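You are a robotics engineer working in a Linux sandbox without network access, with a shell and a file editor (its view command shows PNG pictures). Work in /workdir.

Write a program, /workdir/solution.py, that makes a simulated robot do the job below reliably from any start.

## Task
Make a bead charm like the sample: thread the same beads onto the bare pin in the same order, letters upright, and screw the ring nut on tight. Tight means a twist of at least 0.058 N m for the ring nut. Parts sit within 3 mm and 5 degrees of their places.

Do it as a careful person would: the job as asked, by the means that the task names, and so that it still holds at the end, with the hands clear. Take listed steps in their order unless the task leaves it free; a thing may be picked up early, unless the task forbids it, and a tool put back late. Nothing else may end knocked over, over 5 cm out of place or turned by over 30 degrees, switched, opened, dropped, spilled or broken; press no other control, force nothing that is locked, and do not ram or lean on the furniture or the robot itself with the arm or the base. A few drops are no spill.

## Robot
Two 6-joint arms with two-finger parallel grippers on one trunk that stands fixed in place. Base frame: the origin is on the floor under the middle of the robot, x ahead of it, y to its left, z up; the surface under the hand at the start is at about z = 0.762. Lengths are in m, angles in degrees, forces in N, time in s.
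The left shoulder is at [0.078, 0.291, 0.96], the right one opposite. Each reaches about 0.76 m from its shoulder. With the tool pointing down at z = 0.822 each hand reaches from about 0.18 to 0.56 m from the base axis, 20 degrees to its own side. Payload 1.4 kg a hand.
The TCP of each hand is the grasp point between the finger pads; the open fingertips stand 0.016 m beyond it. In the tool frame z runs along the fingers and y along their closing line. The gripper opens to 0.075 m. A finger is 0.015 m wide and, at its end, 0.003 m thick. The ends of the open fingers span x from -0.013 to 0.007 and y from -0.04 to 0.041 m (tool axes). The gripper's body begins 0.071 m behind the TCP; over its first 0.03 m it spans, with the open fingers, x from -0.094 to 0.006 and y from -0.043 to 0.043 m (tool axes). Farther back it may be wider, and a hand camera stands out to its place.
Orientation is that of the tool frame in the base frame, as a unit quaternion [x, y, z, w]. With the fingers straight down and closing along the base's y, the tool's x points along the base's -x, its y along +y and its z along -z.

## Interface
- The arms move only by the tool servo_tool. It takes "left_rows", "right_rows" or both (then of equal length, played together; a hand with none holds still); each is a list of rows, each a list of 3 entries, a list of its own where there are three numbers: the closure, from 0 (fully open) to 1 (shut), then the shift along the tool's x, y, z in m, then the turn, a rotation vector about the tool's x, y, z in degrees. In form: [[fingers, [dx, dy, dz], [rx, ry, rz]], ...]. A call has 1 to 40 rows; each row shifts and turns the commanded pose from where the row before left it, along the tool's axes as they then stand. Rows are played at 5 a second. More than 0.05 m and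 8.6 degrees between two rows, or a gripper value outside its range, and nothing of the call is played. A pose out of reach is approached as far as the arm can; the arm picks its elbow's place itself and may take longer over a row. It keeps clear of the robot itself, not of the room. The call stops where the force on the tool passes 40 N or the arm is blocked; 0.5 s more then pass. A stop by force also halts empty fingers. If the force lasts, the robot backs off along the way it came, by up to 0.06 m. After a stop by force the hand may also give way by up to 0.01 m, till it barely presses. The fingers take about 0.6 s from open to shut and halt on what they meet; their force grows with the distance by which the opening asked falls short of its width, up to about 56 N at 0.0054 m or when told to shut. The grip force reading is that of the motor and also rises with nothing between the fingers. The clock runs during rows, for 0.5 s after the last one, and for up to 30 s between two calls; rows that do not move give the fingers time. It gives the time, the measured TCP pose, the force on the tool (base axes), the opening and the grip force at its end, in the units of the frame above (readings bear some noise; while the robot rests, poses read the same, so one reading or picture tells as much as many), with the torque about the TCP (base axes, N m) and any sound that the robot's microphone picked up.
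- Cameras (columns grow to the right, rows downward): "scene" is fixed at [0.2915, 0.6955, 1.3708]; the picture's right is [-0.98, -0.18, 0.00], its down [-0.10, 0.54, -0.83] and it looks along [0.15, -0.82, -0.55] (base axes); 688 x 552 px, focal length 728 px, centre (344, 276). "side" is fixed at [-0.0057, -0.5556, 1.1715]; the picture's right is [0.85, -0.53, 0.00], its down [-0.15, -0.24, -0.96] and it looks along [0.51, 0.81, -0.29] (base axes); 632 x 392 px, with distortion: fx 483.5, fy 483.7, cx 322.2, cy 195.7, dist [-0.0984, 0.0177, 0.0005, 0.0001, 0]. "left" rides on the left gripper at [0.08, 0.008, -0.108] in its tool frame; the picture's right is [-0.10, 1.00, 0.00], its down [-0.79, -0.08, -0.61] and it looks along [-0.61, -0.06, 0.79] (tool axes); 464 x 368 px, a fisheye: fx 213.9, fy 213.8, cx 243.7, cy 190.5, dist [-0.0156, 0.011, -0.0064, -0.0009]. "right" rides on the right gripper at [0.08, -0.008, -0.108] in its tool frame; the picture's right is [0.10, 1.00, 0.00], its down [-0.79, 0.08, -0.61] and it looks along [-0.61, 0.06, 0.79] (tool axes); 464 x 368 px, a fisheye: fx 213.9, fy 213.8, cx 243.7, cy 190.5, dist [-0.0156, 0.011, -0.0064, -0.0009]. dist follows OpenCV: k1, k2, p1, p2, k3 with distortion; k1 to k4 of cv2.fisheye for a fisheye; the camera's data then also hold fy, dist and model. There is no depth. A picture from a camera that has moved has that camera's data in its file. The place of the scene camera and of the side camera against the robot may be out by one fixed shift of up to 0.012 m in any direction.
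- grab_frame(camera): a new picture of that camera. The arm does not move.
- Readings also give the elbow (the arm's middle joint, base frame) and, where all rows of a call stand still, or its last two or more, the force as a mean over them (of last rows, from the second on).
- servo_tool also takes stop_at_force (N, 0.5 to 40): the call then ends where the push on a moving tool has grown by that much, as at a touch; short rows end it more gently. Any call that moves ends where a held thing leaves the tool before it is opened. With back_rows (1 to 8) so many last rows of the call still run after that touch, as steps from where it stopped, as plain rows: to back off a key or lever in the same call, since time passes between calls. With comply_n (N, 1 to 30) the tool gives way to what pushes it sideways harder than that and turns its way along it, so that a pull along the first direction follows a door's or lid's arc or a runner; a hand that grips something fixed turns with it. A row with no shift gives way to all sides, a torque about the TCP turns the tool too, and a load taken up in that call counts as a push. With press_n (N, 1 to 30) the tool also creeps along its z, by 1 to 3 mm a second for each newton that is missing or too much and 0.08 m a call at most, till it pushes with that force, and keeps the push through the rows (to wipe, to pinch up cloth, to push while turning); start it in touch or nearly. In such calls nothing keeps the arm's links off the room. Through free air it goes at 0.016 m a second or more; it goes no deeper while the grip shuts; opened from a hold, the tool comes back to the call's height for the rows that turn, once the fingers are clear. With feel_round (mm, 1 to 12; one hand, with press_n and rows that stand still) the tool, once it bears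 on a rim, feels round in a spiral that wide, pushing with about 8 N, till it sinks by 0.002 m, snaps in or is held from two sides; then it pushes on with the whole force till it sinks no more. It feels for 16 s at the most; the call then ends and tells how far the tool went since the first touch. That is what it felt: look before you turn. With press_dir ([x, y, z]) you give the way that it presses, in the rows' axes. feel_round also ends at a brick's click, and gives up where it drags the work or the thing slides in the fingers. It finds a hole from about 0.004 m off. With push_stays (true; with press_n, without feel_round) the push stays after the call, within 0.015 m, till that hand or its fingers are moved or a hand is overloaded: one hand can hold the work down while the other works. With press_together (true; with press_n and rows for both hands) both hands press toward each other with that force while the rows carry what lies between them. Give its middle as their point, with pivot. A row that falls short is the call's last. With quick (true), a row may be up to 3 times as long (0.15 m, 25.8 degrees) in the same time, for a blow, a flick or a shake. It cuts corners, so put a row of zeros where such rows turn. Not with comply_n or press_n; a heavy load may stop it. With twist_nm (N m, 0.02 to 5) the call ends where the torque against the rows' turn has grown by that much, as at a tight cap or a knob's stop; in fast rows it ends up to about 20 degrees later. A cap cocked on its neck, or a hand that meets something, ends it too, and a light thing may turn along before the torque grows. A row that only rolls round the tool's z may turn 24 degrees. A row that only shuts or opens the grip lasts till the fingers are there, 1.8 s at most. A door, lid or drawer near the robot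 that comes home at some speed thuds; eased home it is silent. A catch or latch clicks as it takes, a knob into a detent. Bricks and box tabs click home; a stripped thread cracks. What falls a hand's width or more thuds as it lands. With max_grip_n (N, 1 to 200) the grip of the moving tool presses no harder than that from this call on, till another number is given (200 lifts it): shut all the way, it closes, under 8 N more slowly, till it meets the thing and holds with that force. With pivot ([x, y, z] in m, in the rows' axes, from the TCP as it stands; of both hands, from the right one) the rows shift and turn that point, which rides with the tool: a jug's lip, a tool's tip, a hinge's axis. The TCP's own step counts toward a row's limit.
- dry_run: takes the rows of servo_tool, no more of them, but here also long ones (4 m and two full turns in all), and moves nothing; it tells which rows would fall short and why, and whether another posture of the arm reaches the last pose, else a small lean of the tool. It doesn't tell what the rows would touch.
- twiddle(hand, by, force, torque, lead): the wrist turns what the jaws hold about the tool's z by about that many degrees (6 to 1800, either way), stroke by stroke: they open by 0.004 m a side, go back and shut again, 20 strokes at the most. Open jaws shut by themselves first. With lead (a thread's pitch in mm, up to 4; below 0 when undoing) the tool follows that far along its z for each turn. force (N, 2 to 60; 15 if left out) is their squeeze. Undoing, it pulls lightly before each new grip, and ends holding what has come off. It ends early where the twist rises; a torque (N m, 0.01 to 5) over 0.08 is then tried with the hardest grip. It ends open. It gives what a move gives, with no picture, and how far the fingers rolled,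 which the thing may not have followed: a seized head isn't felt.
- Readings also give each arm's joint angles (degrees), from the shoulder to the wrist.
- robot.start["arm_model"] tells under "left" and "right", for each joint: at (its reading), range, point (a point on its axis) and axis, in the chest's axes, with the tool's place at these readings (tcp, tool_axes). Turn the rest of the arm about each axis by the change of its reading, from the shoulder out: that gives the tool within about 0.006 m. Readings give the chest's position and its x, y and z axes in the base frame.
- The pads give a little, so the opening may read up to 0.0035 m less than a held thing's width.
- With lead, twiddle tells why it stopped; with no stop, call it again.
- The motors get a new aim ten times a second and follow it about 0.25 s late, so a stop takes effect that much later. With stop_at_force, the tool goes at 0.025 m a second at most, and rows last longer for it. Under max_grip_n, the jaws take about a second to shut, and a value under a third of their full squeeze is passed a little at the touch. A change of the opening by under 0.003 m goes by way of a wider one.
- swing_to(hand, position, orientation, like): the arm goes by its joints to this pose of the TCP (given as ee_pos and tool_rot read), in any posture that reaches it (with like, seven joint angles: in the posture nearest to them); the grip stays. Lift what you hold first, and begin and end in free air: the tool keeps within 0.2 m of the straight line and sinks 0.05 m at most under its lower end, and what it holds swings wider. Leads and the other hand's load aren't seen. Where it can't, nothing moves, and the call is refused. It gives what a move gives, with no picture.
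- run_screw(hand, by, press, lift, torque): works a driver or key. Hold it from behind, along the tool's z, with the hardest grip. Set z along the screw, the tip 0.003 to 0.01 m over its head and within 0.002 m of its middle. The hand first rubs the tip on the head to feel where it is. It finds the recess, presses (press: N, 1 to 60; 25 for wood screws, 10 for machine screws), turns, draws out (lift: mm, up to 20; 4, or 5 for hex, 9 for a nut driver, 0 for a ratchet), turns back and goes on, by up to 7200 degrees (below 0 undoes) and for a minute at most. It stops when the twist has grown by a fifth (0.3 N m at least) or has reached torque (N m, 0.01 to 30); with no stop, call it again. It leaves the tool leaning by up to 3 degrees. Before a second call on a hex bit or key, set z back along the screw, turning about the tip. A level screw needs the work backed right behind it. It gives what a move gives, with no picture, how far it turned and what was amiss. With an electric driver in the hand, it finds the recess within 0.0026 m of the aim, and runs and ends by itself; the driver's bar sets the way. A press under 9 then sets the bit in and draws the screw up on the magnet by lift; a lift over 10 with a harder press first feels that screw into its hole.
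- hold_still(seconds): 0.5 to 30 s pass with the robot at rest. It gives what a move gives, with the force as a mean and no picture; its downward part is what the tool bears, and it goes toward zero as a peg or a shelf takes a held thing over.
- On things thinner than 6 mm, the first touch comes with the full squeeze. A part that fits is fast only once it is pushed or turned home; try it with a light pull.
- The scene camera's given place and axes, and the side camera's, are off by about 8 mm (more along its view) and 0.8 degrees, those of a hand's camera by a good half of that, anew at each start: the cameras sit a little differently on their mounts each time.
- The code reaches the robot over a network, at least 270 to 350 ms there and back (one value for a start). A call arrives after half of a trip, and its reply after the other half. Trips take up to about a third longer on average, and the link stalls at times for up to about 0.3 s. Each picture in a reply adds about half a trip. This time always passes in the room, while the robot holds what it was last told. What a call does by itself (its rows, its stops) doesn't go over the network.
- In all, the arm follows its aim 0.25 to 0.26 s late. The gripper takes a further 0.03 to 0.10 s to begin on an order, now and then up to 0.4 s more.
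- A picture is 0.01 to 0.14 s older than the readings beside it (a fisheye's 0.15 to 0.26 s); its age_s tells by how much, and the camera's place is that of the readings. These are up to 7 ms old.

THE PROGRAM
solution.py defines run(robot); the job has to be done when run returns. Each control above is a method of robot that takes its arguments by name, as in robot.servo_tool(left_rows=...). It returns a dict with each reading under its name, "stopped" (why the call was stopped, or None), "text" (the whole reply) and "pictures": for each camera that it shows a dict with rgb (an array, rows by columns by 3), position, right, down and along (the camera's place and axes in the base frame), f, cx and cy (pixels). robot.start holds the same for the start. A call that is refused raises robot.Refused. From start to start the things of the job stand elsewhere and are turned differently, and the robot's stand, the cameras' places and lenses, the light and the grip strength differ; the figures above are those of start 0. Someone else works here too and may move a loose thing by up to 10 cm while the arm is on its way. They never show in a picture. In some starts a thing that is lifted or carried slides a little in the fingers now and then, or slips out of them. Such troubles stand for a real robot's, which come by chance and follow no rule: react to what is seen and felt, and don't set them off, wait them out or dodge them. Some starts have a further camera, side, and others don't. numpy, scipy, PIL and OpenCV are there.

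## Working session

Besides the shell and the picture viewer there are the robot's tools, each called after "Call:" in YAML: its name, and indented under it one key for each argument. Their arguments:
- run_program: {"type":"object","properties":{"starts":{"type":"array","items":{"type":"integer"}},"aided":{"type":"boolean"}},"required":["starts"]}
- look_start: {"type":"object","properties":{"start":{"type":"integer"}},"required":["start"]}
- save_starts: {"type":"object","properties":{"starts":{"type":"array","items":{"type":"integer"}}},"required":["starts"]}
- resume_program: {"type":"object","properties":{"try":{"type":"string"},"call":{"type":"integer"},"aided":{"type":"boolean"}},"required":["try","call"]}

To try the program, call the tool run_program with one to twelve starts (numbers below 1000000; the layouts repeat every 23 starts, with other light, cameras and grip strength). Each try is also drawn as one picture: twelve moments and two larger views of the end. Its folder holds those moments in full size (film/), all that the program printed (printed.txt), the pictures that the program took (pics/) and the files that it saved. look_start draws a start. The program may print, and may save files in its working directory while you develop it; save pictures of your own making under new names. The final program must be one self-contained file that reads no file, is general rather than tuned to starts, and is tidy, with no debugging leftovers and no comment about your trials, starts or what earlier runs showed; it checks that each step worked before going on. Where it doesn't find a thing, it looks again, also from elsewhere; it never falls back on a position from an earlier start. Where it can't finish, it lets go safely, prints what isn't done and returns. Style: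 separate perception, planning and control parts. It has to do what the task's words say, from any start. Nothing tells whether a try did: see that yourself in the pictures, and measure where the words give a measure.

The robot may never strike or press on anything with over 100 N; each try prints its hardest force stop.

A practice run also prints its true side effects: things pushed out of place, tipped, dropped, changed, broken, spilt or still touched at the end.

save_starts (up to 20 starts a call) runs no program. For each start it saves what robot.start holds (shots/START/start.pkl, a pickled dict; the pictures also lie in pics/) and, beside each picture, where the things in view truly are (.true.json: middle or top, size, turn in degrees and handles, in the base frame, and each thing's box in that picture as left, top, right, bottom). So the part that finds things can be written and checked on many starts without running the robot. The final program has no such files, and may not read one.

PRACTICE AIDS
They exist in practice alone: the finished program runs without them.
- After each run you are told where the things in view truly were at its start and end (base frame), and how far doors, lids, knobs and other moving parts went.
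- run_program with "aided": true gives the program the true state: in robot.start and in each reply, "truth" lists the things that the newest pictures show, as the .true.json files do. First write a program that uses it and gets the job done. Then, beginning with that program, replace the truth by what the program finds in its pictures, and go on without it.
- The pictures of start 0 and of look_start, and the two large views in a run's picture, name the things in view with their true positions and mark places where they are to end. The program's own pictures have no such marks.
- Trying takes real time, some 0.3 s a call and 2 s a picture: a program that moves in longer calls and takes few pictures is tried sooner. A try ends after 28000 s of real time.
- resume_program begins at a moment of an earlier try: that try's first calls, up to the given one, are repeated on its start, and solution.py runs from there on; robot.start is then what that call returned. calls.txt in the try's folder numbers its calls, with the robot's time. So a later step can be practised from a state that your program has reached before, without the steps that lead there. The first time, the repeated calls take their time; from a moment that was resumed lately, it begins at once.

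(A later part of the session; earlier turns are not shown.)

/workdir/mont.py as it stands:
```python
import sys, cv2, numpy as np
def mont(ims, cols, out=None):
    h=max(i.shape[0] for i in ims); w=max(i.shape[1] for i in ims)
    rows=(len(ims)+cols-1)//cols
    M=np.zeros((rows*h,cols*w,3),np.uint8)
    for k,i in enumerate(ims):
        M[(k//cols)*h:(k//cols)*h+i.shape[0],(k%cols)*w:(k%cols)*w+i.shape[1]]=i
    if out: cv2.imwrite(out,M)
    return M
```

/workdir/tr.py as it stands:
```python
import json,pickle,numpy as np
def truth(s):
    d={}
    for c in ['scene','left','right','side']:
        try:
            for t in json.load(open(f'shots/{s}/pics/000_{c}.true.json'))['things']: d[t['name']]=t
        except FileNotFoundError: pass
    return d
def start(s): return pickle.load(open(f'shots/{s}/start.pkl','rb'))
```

```bash
cd /workdir; head -32 runs/004_start4/printed.txt | cut -c1-200; python3 -c "
import pickle
from mont import *
log=pickle.load(open('runs/004_start4/log.pkl','rb'))
ims=[]
for tag,r,c in log:
    if 'left_ee_pos' in r and len(r['text'].split('\n'))>23: print([l for l in r['text'].split('\n') if ':' not in l or 'short' in l or 'reach' in l])
    for cam,p in r['pictures'].items():
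        if tag!='cal' and cam!='scene': ims.append(cv2.resize(p['rgb'][:,:,::-1],None,fx=1.05,fy=1.05,interpolation=cv2.INTER_CUBIC))
mont(ims,4,'v/h.png')
"
```

```text
move right t 1.3 pos [ 0.3596 -0.2947  0.9474] err mm [-0.4  2.3 -2.6] deg [0.4 1.  0.6] F [6.2, -1.2, 2.2] T [0.05, 0.1, 0.11] op 0.0749 0.0 
move right t 2.6 pos [ 0.3579 -0.2946  0.9939] err mm [-2.1  2.4 -6.1] deg [0.2 1.8 0.5] F [1.8, -0.4, -2.0] T [0.03, 0.04, 0.1] op 0.0749 0.1 
move left t 4.2 pos [0.3297 0.299  1.0197] err mm [-0.3 -1.  -0.3] deg [0.4 0.3 0.3] F [1.7, -1.2, 2.4] T [0.03, 0.15, 0.13] op 0.075 0.1 
move right t 9.0 pos [ 0.4819 -0.0895  0.7884] err mm [2.9 1.7 9.2] deg [ 0.7 -0.6  0. ] F [-1.3, -0.5, 3.8] T [-0.06, 0.1, 0.01] op 0.0749 0.2 
move right t 16.2 pos [ 0.4728 -0.1371  0.7901] err mm [1.1 3.4 7.8] deg [ 0.6 -0.2  0.4] F [-1.8, -0.8, 2.7] T [-0.01, 0.12, 0.05] op 0.0749 0.0 
move right t 22.9 pos [ 0.4995 -0.0483  0.8033] err mm [ 2.9 -0.1  7.5] deg [ 0.3 -0.8 -0.8] F [-0.4, 0.2, 2.2] T [-0.09, 0.07, -0.07] op 0.0749 0.1 
move right t 28.6 pos [ 0.6687 -0.0142  1.0252] err mm [-1.9 -0.3  4.5] deg [-0.1  0.1 -0.3] F [-5.0, -2.2, -0.4] T [0.01, 0.03, -0.07] op 0.0749 0.1 
move right t 31.2 pos [ 0.5717 -0.0607  1.0346] err mm [ 1.1  3.2 -6.1] deg [-0.5  1.3 -0.3] F [7.1, 5.0, 0.7] T [0.0, 0.06, -0.13] op 0.0749 0.0 
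move right t 35.2 pos [0.4698 0.1125 1.0014] err mm [ 1.  -2.3 12. ] deg [ 0.4 -0.6  0.2] F [1.4, 1.7, 2.5] T [-0.09, 0.06, 0.03] op 0.0749 0.0 
move right t 39.0 pos [ 0.3623 -0.1994  1.026 ] err mm [ 2.3  0.6 -4. ] deg [-0.3  0.5 -0.2] F [1.4, 2.2, -1.6] T [0.06, -0.11, -0.11] op 0.0749 0.0 
move left t 43.8 pos [0.5271 0.1646 0.7905] err mm [ 2.3 -1.4  8.9] deg [-0.6 -0.6 -0.2] F [-1.1, 0.6, 2.1] T [0.02, 0.08, -0.02] op 0.075 0.2 
move left t 51.2 pos [0.6549 0.1779 0.7958] err mm [-37.9  -5.2   9.2] deg [0.2 0.6 0.5] F [3.5, -1.1, 1.1] T [0.08, 0.08, 0.09] op 0.075 0.0 
move left t 59.4 pos [0.3749 0.3146 0.7892] err mm [-32.4  -3.4  11.6] deg [0.2 0.1 0.3] F [-1.3, -1.9, 6.2] T [0.11, 0.18, 0.14] op 0.0749 0.0 
move left t 65.0 pos [0.3832 0.0603 1.0539] err mm [-36.8   0.3   3.9] deg [ 0.4  1.6 -0.4] F [1.5, 0.5, 0.6] T [0.06, 0.12, -0.12] op 0.0182 0.0 
move right t 67.2 pos [ 0.4122 -0.0438  1.073 ] err mm [ 2.2 -3.8  3. ] deg [ 0.2 -0.5 -1.2] F [-4.5, -2.0, -3.4] T [0.01, -0.07, -0.07] op 0.0749 0.1 
move right t 69.4 pos [ 0.4215 -0.0043  1.0734] err mm [ 1.5 -4.3  3.4] deg [ 0.4 -0.3 -0.9] F [-5.2, -2.7, -3.6] T [-0.02, -0.1, -0.06] op 0.0749 0.2 
move left t 72.9 pos [0.3867 0.0771 1.0518] err mm [-33.3  -2.9   1.8] deg [1.1 1.3 0. ] F [0.1, 0.1, 0.2] T [0.1, -0.05, 0.01] op 0.0182 0.1 
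move right t 76.5 pos [ 0.3044 -0.2979  1.0024] err mm [4.4 2.1 2.4] deg [ 0.1 -0.6  1.1] F [3.1, 1.8, 2.8] T [0.03, -0.01, 0.0] op 0.0749 0.0 
move left t 79.1 pos [0.2714 0.2955 1.0093] err mm [-28.6  -4.5   9.3] deg [ 0.3 -0.   0.7] F [2.7, -2.4, 2.8] T [0.06, -0.08, 0.11] op 0.0749 0.0 
move left t 80.9 pos [0.2929 0.2008 0.9047] err mm [-37.1   0.8   4.7] deg [ 0.4  0.7 -0.2] F [-0.6, 2.1, -0.6] T [0.05, 0.0, -0.04] op 0.0749 0.0 
move left t 83.2 pos [0.411  0.2441 0.8704] err mm [-39.   -5.9  10.4] deg [-0.6  0.5  0.1] F [-1.9, -0.8, 1.8] T [-0.03, 0.08, -0.04] op 0.0749 0.0 
move left t 85.4 pos [0.4798 0.2005 0.8453] err mm [-40.2   0.5   5.3] deg [0.3 1.1 0.9] F [-5.1, 1.4, 0.4] T [0.04, 0.06, 0.05] op 0.0749 0.1 
move left t 87.9 pos [0.3276 0.1986 0.8266] err mm [-32.4  -1.4   6.6] deg [0.1 0.2 0.6] F [3.6, -1.3, -0.2] T [0.06, -0.11, 0.11] op 0.0749 0.1 
move left t 91.7 pos [0.322  0.197  0.8548] err mm [-38.   -3.    4.8] deg [-0.6  0.6  0.1] F [-4.4, 2.0, -1.9] T [-0.05, -0.1, 0.03] op 0.0749 0.0 
move left t 95.6 pos [0.2827 0.1403 0.8559] err mm [-37.3   0.3   5.9] deg [0.2 0.5 0.8] F [-1.6, 1.3, 0.1] T [0.02, -0.09, 0.08] op 0.0749 0.0 
move left t 98.6 pos [0.3037 0.0949 0.9792] err mm [-36.3  -5.1  -0.8] deg [ 0.3  1.5 -0.6] F [0.1, 0.7, -2.8] T [-0.07, -0.01, -0.07] op 0.0749 0.2 
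move left t 101.9 pos [0.374  0.0527 0.9855] err mm [-36.   -2.3   5.5] deg [0.2 0.3 0.3] F [-6.4, 2.1, -3.0] T [-0.02, -0.08, 0.06] op 0.0749 0.1 
move left t 104.4 pos [0.3746 0.053  0.9812] err mm [-35.4  -2.    1.2] deg [ 0.3  1.8 -0.1] F [0.8, 0.3, -0.4] T [0.01, 0.06, -0.05] op 0.0749 0.1 
move left t 107.1 pos [0.3745 0.053  0.9857] err mm [-35.5  -2.    5.7] deg [-0.7  1.  -0.1] F [-3.4, 5.7, -3.2] T [-0.11, 0.0, -0.04] op 0.0749 0.0 
move left t 109.8 pos [0.4141 0.098  1.0002] err mm [-35.9  -2.    0.2] deg [0.6 0.7 0.4] F [-2.8, 0.6, -1.7] T [0.03, -0.05, 0.08] op 0.0749 0.1 
move left t 113.0 pos [0.2689 0.2985 1.0094] err mm [-31.1  -1.5   9.4] deg [0.5 0.2 0.5] F [2.5, -1.4, 1.6] T [0.02, -0.12, 0.0] op 0.0749 0.0 
move right t 114.2 pos [ 0.3017 -0.3004  1.0011] err mm [ 1.7 -0.4  1.1] deg [0.  0.1 0.4] F [0.9, -1.1, 0.5] T [0.01, 0.01, 0.09] op 0.0749 0.1 
```

View /workdir/v/h.png

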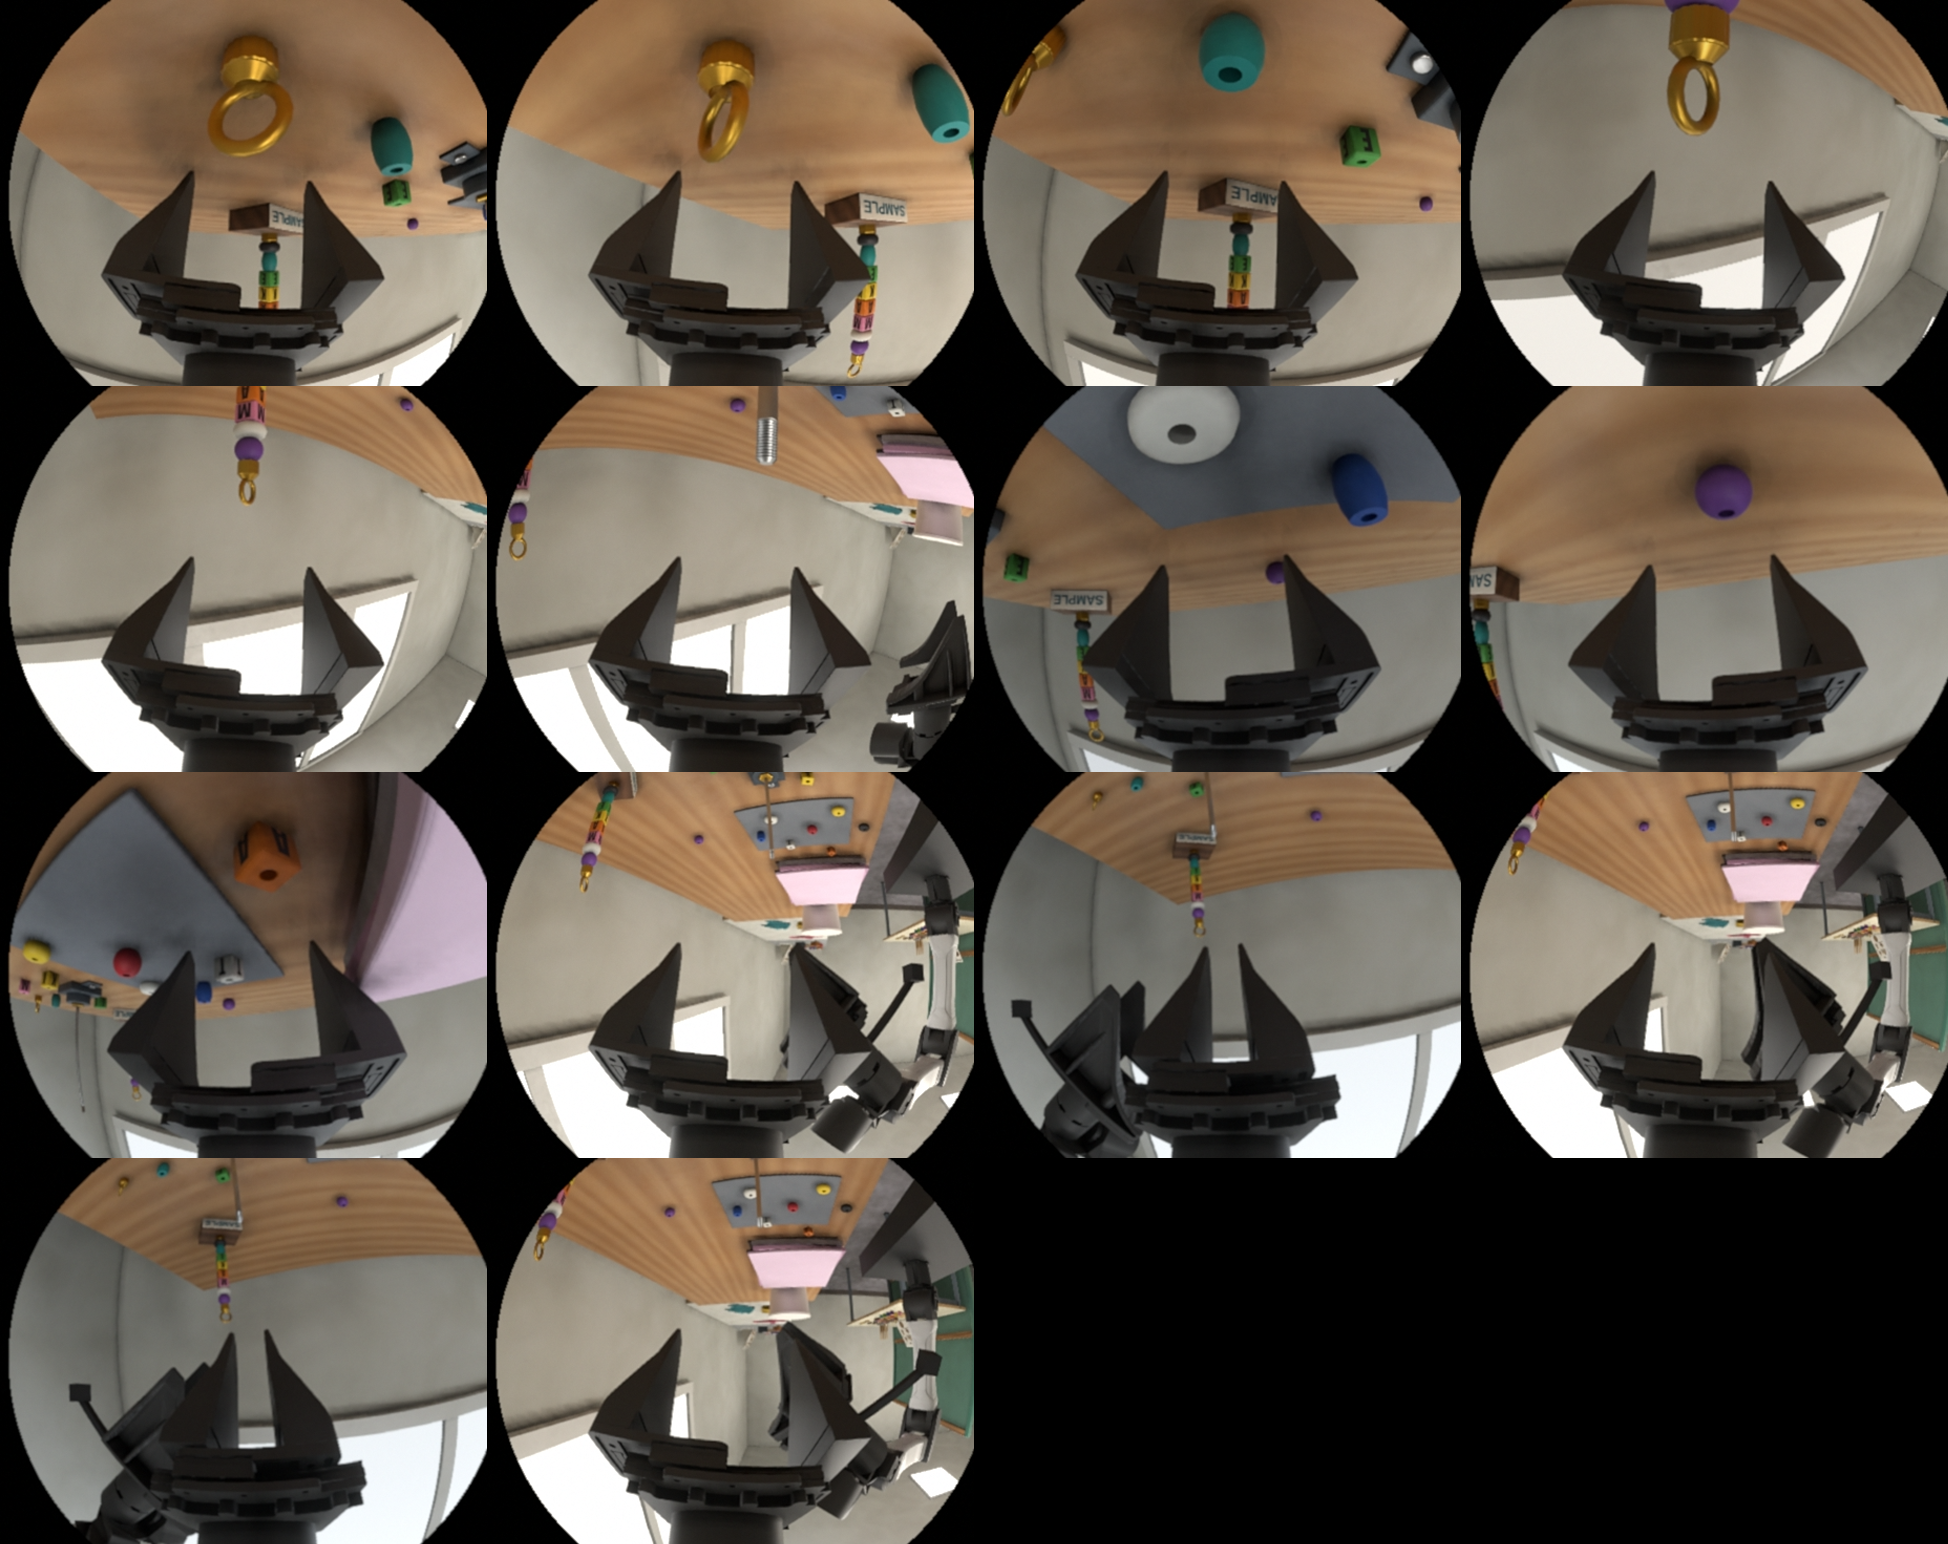

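```bash
cd /workdir; python3 -c "
import pickle
from mont import *
log=pickle.load(open('runs/004_start4/log.pkl','rb'))
ks=set()
for tag,r,c in log:
    for k in r:
        if k not in ks:
            ks.add(k)
            if k not in ('text','truth','pictures') and len(ks)>24: print(k,r[k])
    if r.get('t')==51.2: print(r['text'][-500:])
P=[(tag,p) for tag,r,c in log for cam,p in r['pictures'].items() if tag!='cal' and cam!='scene']
def crop(i,x,y,w=130,h=150,f=3.7): return cv2.resize(P[i][1]['rgb'][y:y+h,x:x+w,::-1],None,fx=f,fy=f,interpolation=cv2.INTER_CUBIC)
mont([crop(0,172,10),crop(1,160,15),crop(2,180,0),crop(3,160,0),crop(5,200,0),crop(6,135,0),crop(7,185,30),crop(8,190,10)],4,'v/h.png')
"
```

```text
left joints allow a turn about the tool's z of [120.0, -120.0]
taken 
left_mean force [1.47, -0.51, 1.26]
right_mean force [-5.91, -1.81, -0.73]
left hand out of reach, approached as far as the arm can row 5 (row 5: the arm is stretched; short by 0.007 m and 0.0 degrees)
[0.2963, 0.2466, 1.1038]
right_ee_pos: [0.3624, -0.1998, 1.0266]
right_tool_rot: [-0.159, 0.912, 0.063, 0.374]
right_contact_force: [0.8, 1.0, 0.9]
right_torque: [-0.02, -0.06, -0.09]
right_opening: 0.0749
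right_grasp_force: 0.1
right_joint angles: [17.9, -20.0, 0.0, 119.0, 36.4, 88.8, -1.5]
right_elbow: [-0.0094, -0.321, 1.2096]
left joints allow a turn about the tool's z of: [120.0, -110.0]
chest position: [-0.0001, -0.0002, 0.96]
chest axes: [[1.0, 0.0, 0.0], [0.0, 1.0, 0.0], [0.0, 0.0, 1.0]]
```

View /workdir/v/h.png

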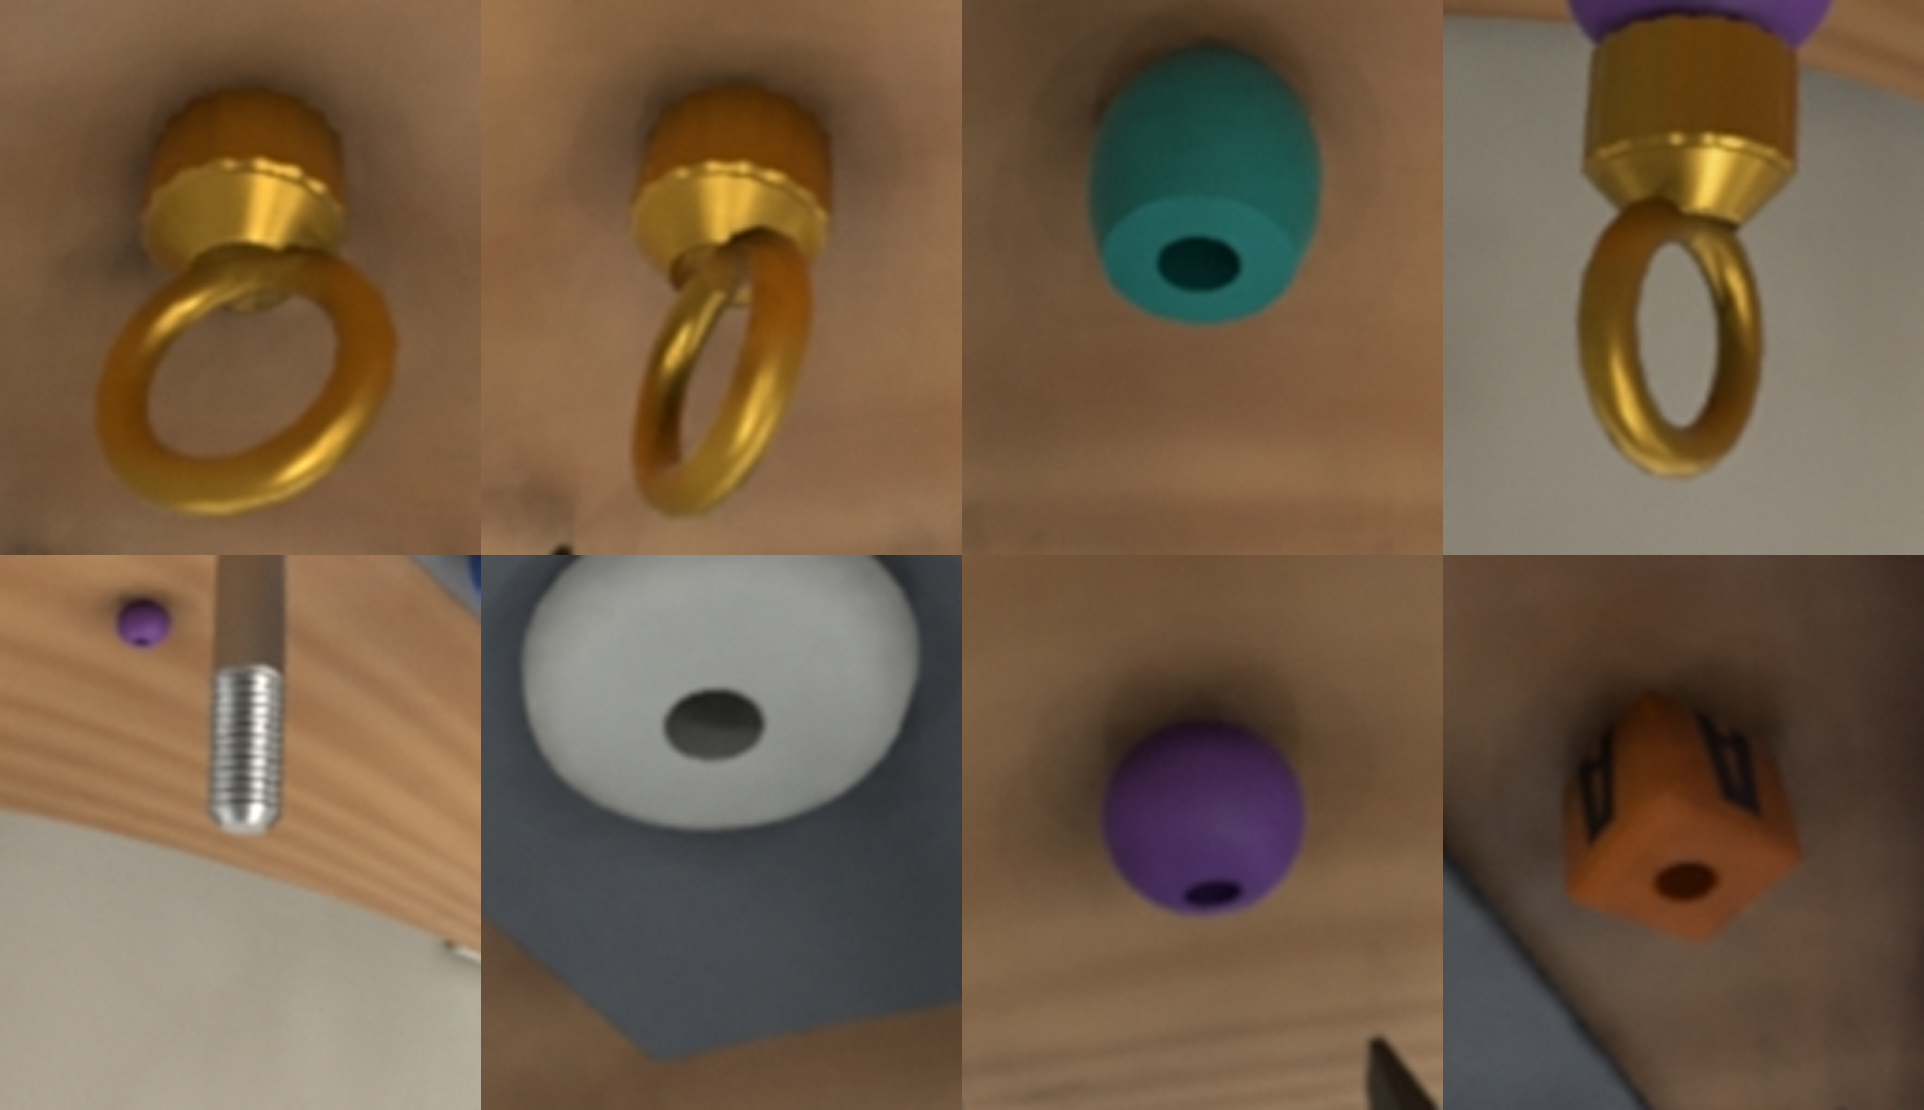

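```bash
cd /workdir; cat > cs.py <<'E'
from tr import *
import cv2
from collections import defaultdict
np.set_printoptions(precision=2,suppress=True,linewidth=160)
def lc(rgb):
    l=np.log(rgb.astype(np.float32)+8)
    return np.stack([l[...,0]-l[...,1],l[...,2]-l[...,1],l.mean(-1)],-1)
S=defaultdict(list);W=[]
img=np.full((1000,1300,3),255,np.uint8)
col={'black':(0,0,0),'teal':(128,128,0),'green':(0,180,0),'yellow':(0,220,220),'orange':(0,120,255),'pink':(200,130,255),'white':(170,170,170),'purple':(160,0,130),'red':(0,0,220),'blue':(255,0,0),'ring':(0,110,150),'bead':(120,90,60)}
for s in range(40):
    st=start(s)
    for c,p in st['pictures'].items():
        L=lc(p['rgb']); m=(L[...,0]>0.15)&(L[...,0]<0.55)&(L[...,1]<-0.15)&(L[...,1]>-0.7)&(L[...,2]>4.2)
        w=np.median(L[m],0); W.append([*w,m.mean(),c in('left','right')])
        L=L-w
        for t in json.load(open(f'shots/{s}/pics/000_{c}.true.json'))['things']:
            n=t['name'].split()[0]
            if n not in col: continue
            x0,y0,x1,y1=t['box']
            if min(x1-x0,y1-y0)<10: continue
            a=(x1-x0)//4;b=(y1-y0)//4
            P=L[y0+b:y1-b,x0+a:x1-a].reshape(-1,3)
            if n not in('black','bead'): P=P[P[:,2]>=np.percentile(P[:,2],35)]
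            v=np.median(P,0); S[n,c in('left','right')].append(v)
            cv2.circle(img,(int(600+v[0]*350),int(300-v[1]*350)),3,col[n],-1 if c in('left','right') else 1)
W=np.array(W)
for k in [0,1]: print('wood',np.percentile(W[W[:,4]==k][:,:4],[0,10,50,90,100],axis=0).T)
for k in sorted(S): print(k,len(S[k]),*np.percentile(S[k],[5,50,95],axis=0).T)
cv2.drawMarker(img,(600,300),(0,0,0))
cv2.imwrite('v/z.png',img)
E
python3 cs.py
```

```text
Traceback (most recent call last):
  File "/workdir/cs.py", line 20, in <module>
    x0,y0,x1,y1=t['box']
                ~^^^^^^^
KeyError: 'box'
```

View /workdir/v/z.png

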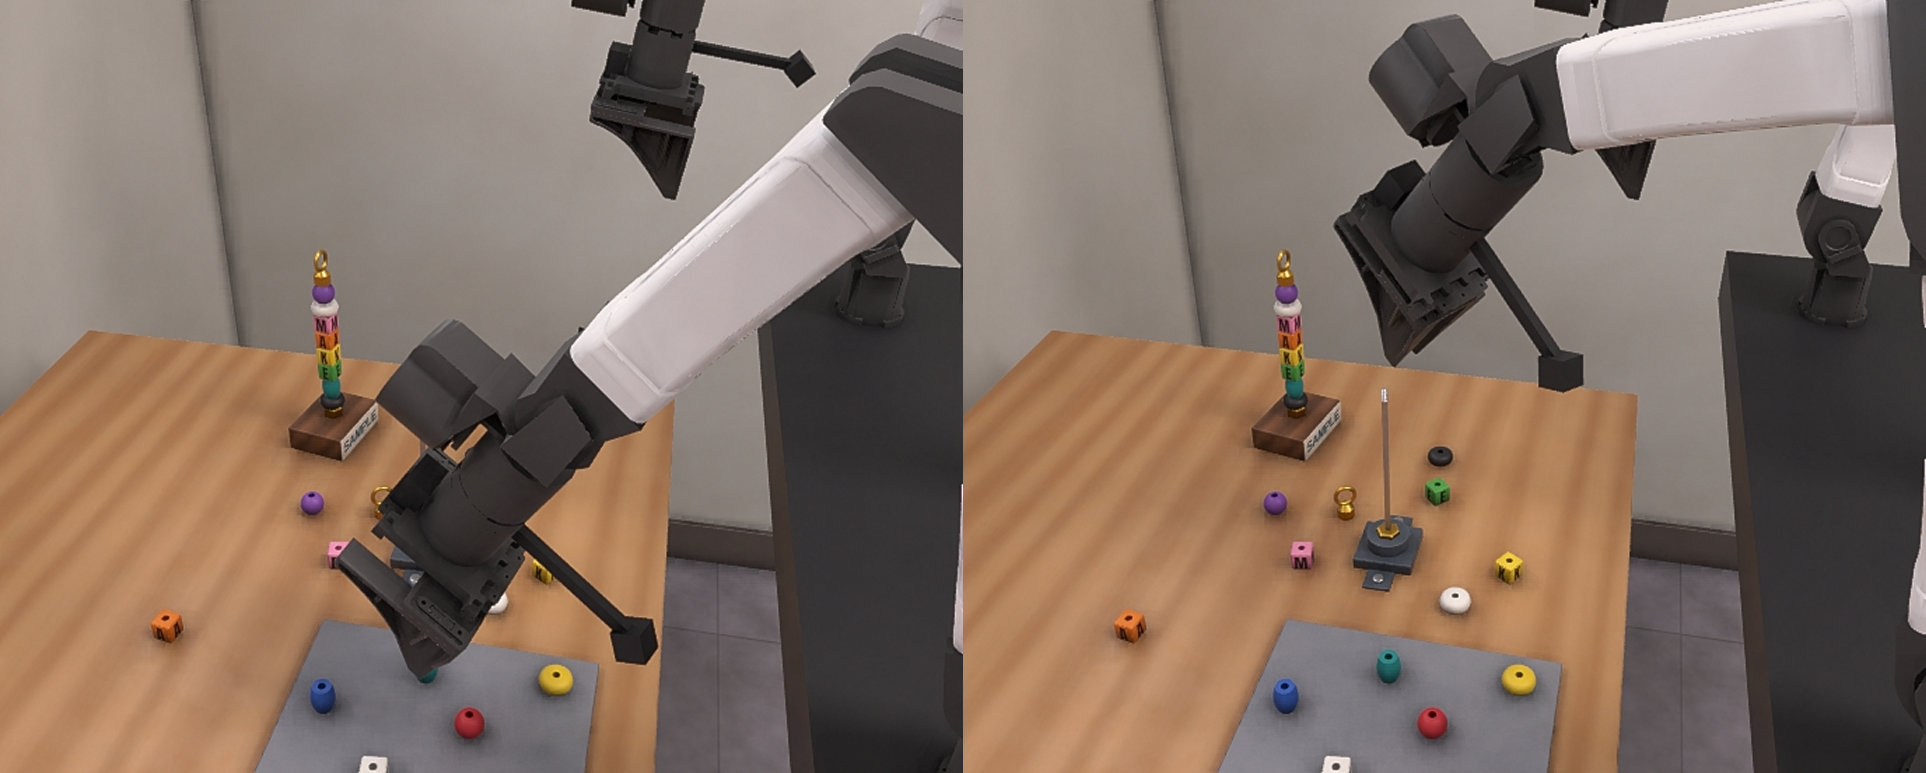

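```bash
cd /workdir; sed -i "s/if n not in col: continue/if n not in col or 'box' not in t: continue/" cs.py; python3 cs.py
```

```text
Traceback (most recent call last):
  File "/workdir/cs.py", line 24, in <module>
    if n not in('black','bead'): P=P[P[:,2]>=np.percentile(P[:,2],35)]
                                             ~~~~~~~~~~~~~^^^^^^^^^^^
IndexError: index -1 is out of bounds for axis 0 with size 0
```

```bash
cd /workdir; sed -i "s/^            if n not in('black'/            if len(P)<9: continue\n&/" cs.py; python3 cs.py
```

```text
wood [[ 0.18  0.22  0.25  0.29  0.35]
 [-0.4  -0.36 -0.31 -0.27 -0.23]
 [ 4.61  4.75  4.9   5.04  5.11]
 [ 0.08  0.15  0.26  0.43  0.57]]
wood [[ 0.16  0.2   0.23  0.27  0.33]
 [-0.38 -0.34 -0.29 -0.25 -0.17]
 [ 4.25  4.83  4.96  5.1   5.22]
 [ 0.    0.16  0.2   0.25  0.29]]
('bead', False) 64 [-0.28 -0.27 -0.25] [0.33 0.36 0.38] [-0.08  0.    0.07]
('bead', True) 64 [-0.27 -0.26 -0.03] [0.02 0.34 0.36] [-0.3  -0.    0.05]
('black', False) 60 [-0.25 -0.23 -0.19] [0.29 0.32 0.36] [-0.83 -0.71 -0.59]
('black', True) 50 [-0.24 -0.22 -0.16] [0.26 0.3  0.34] [-0.89 -0.71 -0.61]
('blue', False) 40 [-0.69 -0.65 -0.6 ] [0.84 0.89 0.93] [-0.71 -0.46 -0.15]
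('blue', True) 6 [-0.6  -0.57 -0.52] [0.78 0.83 0.84] [-0.55 -0.47 -0.33]
('green', False) 67 [-0.81 -0.75 -0.67] [-0.34 -0.27 -0.22] [-0.82 -0.23 -0.09]
('green', True) 55 [-0.76 -0.72 -0.65] [-0.33 -0.26 -0.23] [-0.51 -0.26 -0.16]
('orange', False) 71 [0.18 0.27 0.32] [-0.39 -0.31 -0.22] [-0.57 -0.13  0.03]
('orange', True) 41 [0.2  0.25 0.27] [-0.34 -0.28 -0.21] [-0.29 -0.1   0.  ]
('pink', False) 66 [0.09 0.17 0.21] [0.44 0.48 0.51] [-0.25  0.26  0.4 ]
('pink', True) 47 [0.1  0.16 0.2 ] [0.4  0.45 0.49] [-0.2   0.21  0.32]
('purple', False) 71 [0.08 0.12 0.15] [0.8  0.87 0.92] [-0.31 -0.12  0.01]
('purple', True) 35 [0.09 0.13 0.16] [0.75 0.85 0.89] [-0.44 -0.17 -0.05]
('red', False) 56 [0.63 0.68 0.72] [0.36 0.4  0.43] [-0.55 -0.32 -0.19]
('red', True) 39 [0.62 0.67 0.71] [0.36 0.39 0.4 ] [-0.45 -0.35 -0.25]
('ring', False) 56 [-0.03 -0.    0.03] [-0.38 -0.23 -0.1 ] [-0.28 -0.07  0.06]
('ring', True) 47 [0.   0.02 0.05] [-0.49 -0.29 -0.17] [-0.37 -0.18 -0.04]
('teal', False) 56 [-1.18 -1.04 -0.91] [0.23 0.28 0.33] [-0.76 -0.54 -0.16]
('teal', True) 35 [-0.99 -0.9  -0.77] [0.19 0.26 0.31] [-0.75 -0.43 -0.27]
('white', False) 119 [-0.26 -0.24 -0.21] [0.25 0.29 0.32] [0.12 0.52 0.61]
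('white', True) 81 [-0.25 -0.23 -0.21] [0.25 0.27 0.3 ] [0.25 0.48 0.57]
('yellow', False) 124 [-0.17 -0.11 -0.07] [-0.68 -0.61 -0.49] [-0.21  0.14  0.24]
('yellow', True) 113 [-0.17 -0.11 -0.05] [-0.64 -0.58 -0.44] [-0.2   0.13  0.22]
```

View /workdir/v/z.png

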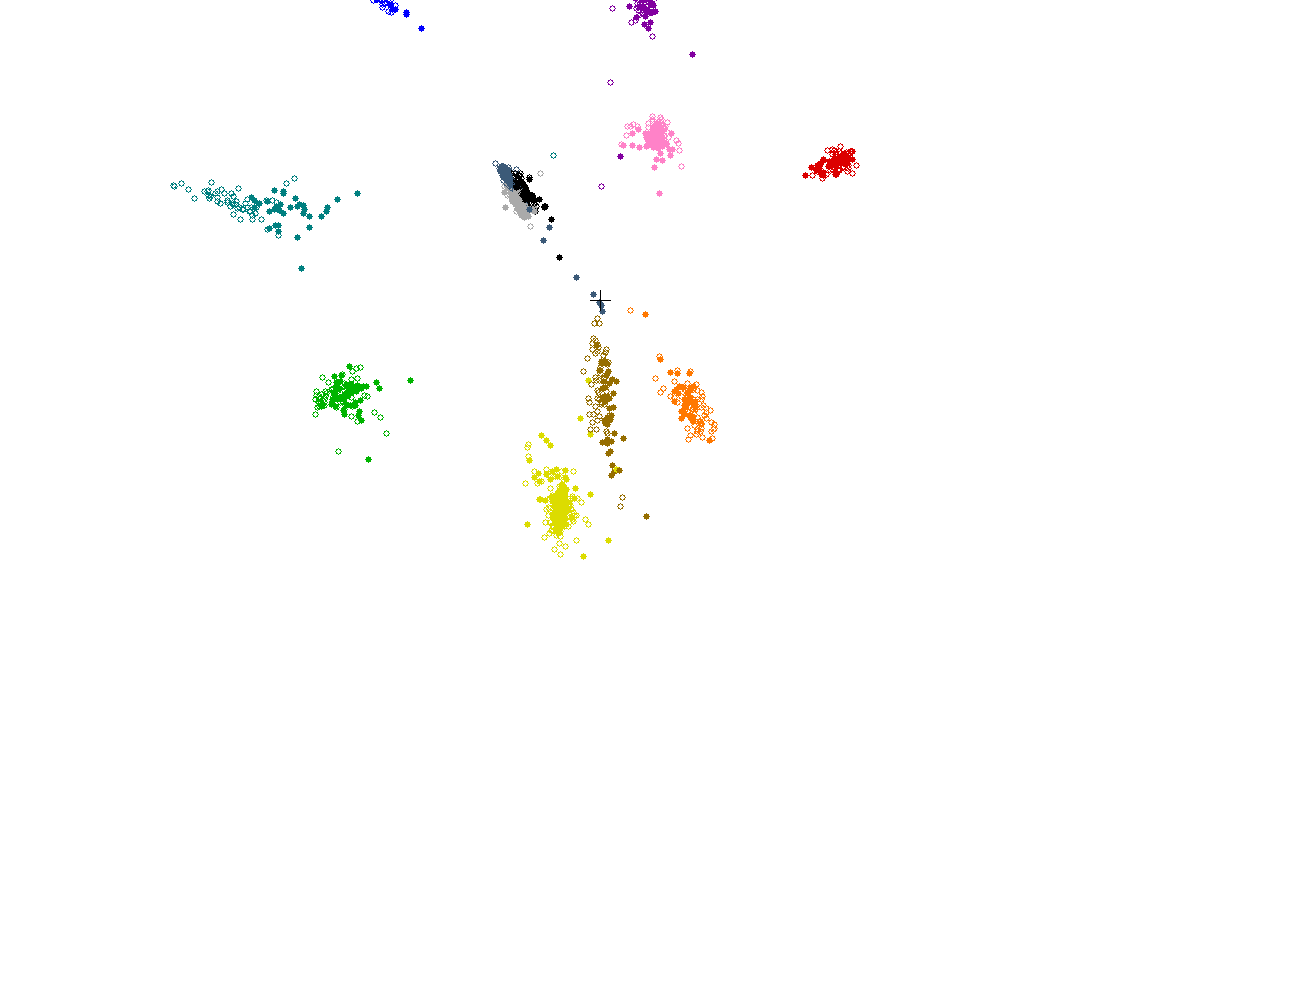

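```bash
mkdir -p /workdir/src; cd /workdir/src; cat > 00_head.py <<'E'
"""Copy a sample bead charm: thread its beads onto the bare pin and screw the ring nut on.

The file has four parts: what is known beforehand, perception, planning and control; the job
at the end ties them together.  Lengths are in m and angles in degrees, in the base frame.
"""
from dataclasses import dataclass, field

import cv2
import numpy as np
from scipy.optimize import least_squares
from scipy.spatial.transform import Rotation

# ======================================================================================
# Geometry
# ======================================================================================

MM = 0.001
EX, EY, UP = np.eye(3)


def unit(v):
    return v / np.maximum(np.linalg.norm(v, axis=-1, keepdims=True), 1e-12)


def norm(v):
    return float(np.linalg.norm(v))


def turn(axis, degrees):
    return Rotation.from_rotvec(np.multiply.outer(np.radians(degrees), axis)).as_matrix()


def from_rotvec(v):
    return Rotation.from_rotvec(v).as_matrix()


def to_rotvec(R):
    return Rotation.from_matrix(R).as_rotvec()


def angle_between(a, b):
    return float(np.degrees(np.arccos(np.clip(unit(a) @ unit(b), -1, 1))))


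def shortest_turn(a, b):
    """The smallest rotation that takes direction a to direction b."""
    axis = np.cross(a, b)
    return turn(unit(axis if norm(axis) > 1e-9 else np.cross(a, [0.6, 0.8, 0.0])), angle_between(a, b))


def heading(v):
    return float(np.degrees(np.arctan2(v[1], v[0])))


def level(azimuth):
    return np.array([np.cos(np.radians(azimuth)), np.sin(np.radians(azimuth)), 0.0])


def wrap(angle, period=360.0):
    return (angle + period / 2) % period - period / 2


def tool_frame(azimuth, lean):
    """Tool axes with a level closing line and the fingers leaning from straight down toward the azimuth."""
    return turn(UP, azimuth) @ turn(EY, -lean) @ np.diag([-1.0, 1.0, -1.0])


@dataclass
class Pose:
    p: np.ndarray
    R: np.ndarray = field(default_factory=lambda: np.eye(3))

    def __matmul__(self, other):
        return Pose(self.p + self.R @ other.p, self.R @ other.R)

    def inverse(self):
        return Pose(-self.R.T @ self.p, self.R.T)

    def apply(self, points):
        return np.asarray(points) @ self.R.T + self.p

    def shifted(self, by):
        return Pose(self.p + by, self.R)

    def turned(self, R, about):
        return Pose(about + R @ (self.p - about), R @ self.R)

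    def toward(self, other, share):
        return Pose(self.p + share * (other.p - self.p), from_rotvec(share * to_rotvec(other.R @ self.R.T)) @ self.R)

    @property
    def axis(self):
        return self.R[:, 2]


E
cat > 10_known.py <<'E'
# ======================================================================================
# What is known beforehand: the kit's parts and the robot's hand
# ======================================================================================

TABLE_Z = 0.762
BOARD_THICKNESS = 6 * MM
HOLE_RADIUS = 3 * MM


def revolve(profile_mm, sides=32):
    a = np.arange(sides) * 2 * np.pi / sides
    return MM * np.vstack([np.c_[r * np.cos(a), r * np.sin(a), np.full(sides, z)] for r, z in profile_mm])


def box_corners(low, high):
    return np.array([[x, y, z] for x in (low[0], high[0]) for y in (low[1], high[1]) for z in (low[2], high[2])])


@dataclass(frozen=True, eq=False)
class Shape:
    """A part's form about its middle, with z along its hole."""
    name: str
    height: float
    width: float
    hull: np.ndarray


_S = np.linspace(-1, 1, 11)
DISC = Shape("disc", 12 * MM, 26 * MM, revolve(zip(13 * (1 - np.abs(np.sin(_S * 1.45)) ** 2.5) ** 0.4, 6.04 * np.sin(_S * 1.45))))
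ROUND = Shape("round", 19 * MM, 22 * MM, revolve(zip(11 * np.cos(_S * 1.042), 11 * np.sin(_S * 1.042))))
BARREL = Shape("barrel", 22 * MM, 19 * MM, revolve(zip(9.5 - 2.8 * _S ** 2, 11 * _S)))
CUBE = Shape("letter", 18 * MM, 18 * MM, box_corners([-9 * MM] * 3, [9 * MM] * 3))
NUT = Shape("nut", 35 * MM, 23 * MM, revolve([(7.9, -17.5), (7.9, -8.0), (4.0, -3.5)]))
RING_MIDDLE, RING_RADIUS, RING_WIRE = 6.2 * MM, 9.3 * MM, 2.0 * MM

# log(R/G), log(B/G) and log brightness, each against that of the table top
COLOURS = {
    "black": (-0.22, 0.31, -0.85), "white": (-0.23, 0.27, 0.45), "teal": (-1.02, 0.27, -0.50),
    "green": (-0.76, -0.28, -0.30), "yellow": (-0.11, -0.66, 0.10), "orange": (0.28, -0.34, -0.15),
    "pink": (0.18, 0.48, 0.15), "purple": (0.13, 0.88, -0.20), "red": (0.69, 0.40, -0.35),
    "blue": (-0.65, 0.90, -0.50), "gold": (0.06, -0.55, -0.20),
}
WOOD, GREY, PAPER = (0.0, 0.0, 0.0), (-0.27, 0.35, 0.0), (-0.14, 0.39, 0.48)


@dataclass(frozen=True, eq=False)
class Kind:
    colour: str
    shape: Shape
    letter: str = ""

    def __str__(self):
        return "ring nut" if self.shape is NUT else f"{self.colour} {self.shape.name} bead"


BEADS = [
    Kind("black", DISC), Kind("white", DISC), Kind("yellow", DISC), Kind("teal", BARREL), Kind("blue", BARREL),
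    Kind("purple", ROUND), Kind("red", ROUND), Kind("pink", CUBE, "M"), Kind("orange", CUBE, "A"),
    Kind("yellow", CUBE, "K"), Kind("green", CUBE, "E"), Kind("white", CUBE, "T"),
]
RING_NUT = Kind("gold", NUT)


E
cat > 20_view.py <<'E'
# ======================================================================================
# Perception: single pictures
# ======================================================================================

class View:
    """One picture with its lens, its colours and the best estimate of the camera's pose."""

    def __init__(self, picture):
        self.rgb = np.asarray(picture["rgb"], np.float32)
        self.focal = np.array([picture["f"], picture.get("fy", picture["f"])])
        self.centre = np.array([picture["cx"], picture["cy"]]) - 0.5
        self.fisheye = picture.get("model") == "fisheye"
        self.dist = np.asarray(picture.get("dist", np.zeros(4)))
        axes = np.array([picture["right"], picture["down"], picture["along"]]).T
        self.given = Pose(np.array(picture["position"]), from_rotvec(to_rotvec(axes)))
        self.pose = self.given
        self.tones = self._tones()
        self._likeness = {}

    def _tones(self):
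        """Log-chroma and log-brightness, with the table top as the white balance."""
        log = np.log(cv2.GaussianBlur(self.rgb, (0, 0), 0.5) + 8)
        tones = np.dstack([log[..., 0] - log[..., 1], log[..., 2] - log[..., 1], log.mean(-1)])
        red, blue, bright = tones.transpose(2, 0, 1)
        wood = (red > 0.14) & (red < 0.45) & (blue < -0.15) & (blue > -0.55) & (bright > 4.0)
        reference = np.median(tones[wood], axis=0) if wood.sum() > 1500 else (0.24, -0.30, 4.9)
        return (tones - reference).astype(np.float32)

    def _bend(self, r):
        k, r2 = self.dist, r * r
        return 1 + r2 * (k[0] + r2 * (k[1] + r2 * (k[2] + r2 * k[3]))) if self.fisheye else 1 + r2 * (k[0] + r2 * k[1])

    def project(self, points, pose=None):
        pose = pose or self.pose
        v = (np.asarray(points) - pose.p) @ pose.R
        off = np.maximum(np.hypot(v[..., 0], v[..., 1]), 1e-9)
        r = np.minimum(np.arctan2(off, v[..., 2]), 1.5) if self.fisheye else np.minimum(off / np.maximum(v[..., 2], 1e-6), 2)
        return self.centre + self.focal * v[..., :2] * (r * self._bend(r) / off)[..., None]

    def rays(self, pixels):
        m = (np.asarray(pixels, float) - self.centre) / self.focal
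        bent = r = np.maximum(np.linalg.norm(m, axis=-1, keepdims=True), 1e-9)
        for _ in range(6):
            r = bent / self._bend(r)
        angle = r if self.fisheye else np.arctan(r)
        return np.concatenate([m / bent * np.sin(angle), np.cos(angle)], -1) @ self.pose.R.T

    def on_plane(self, pixels, z):
        rays = self.rays(pixels)
        return self.pose.p + rays * ((z - self.pose.p[2]) / np.minimum(rays[..., 2:], -1e-3))

    def scale(self, point):
        """Pixels per metre at a point."""
        return self.focal[0] / norm(point - self.pose.p)

    def shows(self, pixels, margin=2.0):
        height, width = self.rgb.shape[:2]
        inside = np.all((pixels >= margin) & (pixels <= (width - 1 - margin, height - 1 - margin)), axis=-1)
        if self.fisheye:
            inside &= np.linalg.norm((pixels - self.centre) / self.focal, axis=-1) < 1.06 - margin / self.focal[0]
        return inside

    @staticmethod
    def sample(image, pixels):
        flat = np.ascontiguousarray(pixels, np.float32).reshape(-1, 2)
        padded = np.resize(flat, (-(-len(flat) // 1000), 1000, 2))
        values = cv2.remap(image, padded, None, cv2.INTER_LINEAR, borderMode=cv2.BORDER_REPLICATE)
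        return values.reshape(-1, *image.shape[2:])[:len(flat)].reshape(pixels.shape[:-1] + image.shape[2:])

    def likeness(self, colour):
        """For each pixel, from 0 to 1, how much it looks like the colour and not like its surroundings."""
        if colour not in self._likeness:
            self._likeness[colour] = self._rate(colour).astype(np.float32)
        return self._likeness[colour]

    def _rate(self, colour):
        def step(x):
            return np.clip(0.5 + x / 2, 0, 1)

        chroma, bright = self.tones[..., :2], self.tones[..., 2]
        own = np.array(COLOURS[colour][:2], np.float32)
        if colour in ("black", "white"):
            neutral = step((0.2 - np.linalg.norm(chroma - own, axis=-1)) / 0.08)
            if colour == "black":
                return neutral * step((-0.45 - bright) / 0.15)
            return neutral * step((bright - 0.14) / 0.12) * step((0.06 - (chroma - own) @ np.float32([0.7, 0.7])) / 0.04 + 1)
        rate = np.ones_like(bright)
        alike = {"gold": ("orange", "yellow"), "orange": ("gold",), "yellow": ("gold",)}.get(colour, ())
        rivals = [WOOD, GREY, PAPER] + [tone for name, tone in COLOURS.items() if name != colour and name not in alike]
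        for rival in rivals:
            gap = own - np.float32(rival[:2])
            rate = np.minimum(rate, step(((chroma - own) @ gap / (gap @ gap) + 0.5) / 0.25))
        return rate


E
cat > ../build.sh <<'E'
cd /workdir; cat src/*.py > lib.py
E
cd ..; sh build.sh; cat > t1.py <<'E'
import pickle
from lib import *
from mont import mont
log=pickle.load(open('runs/004_start4/log.pkl','rb'))
P=[p for tag,r,c in log for cam,p in r['pictures'].items() if tag=='cal']
col={'black':(90,90,90),'teal':(160,160,0),'green':(0,200,0),'yellow':(0,255,255),'orange':(0,120,255),'pink':(200,130,255),'white':(255,255,255),'purple':(160,0,130),'red':(0,0,220),'blue':(255,0,0),'gold':(0,110,150)}
ims=[]
for p in [P[0],P[5],P[12]]:
    v=View(p); im=np.zeros_like(v.rgb)
    for c in col: im=np.maximum(im,v.likeness(c)[...,None]*col[c])
    ims+=[cv2.resize(x.astype(np.uint8),None,fx=1.4,fy=1.4) for x in (v.rgb[...,::-1],im)]
mont(ims[::2]+ims[1::2],3,'v/h.png')
E
python3 t1.py
```

```text
(no output)
```

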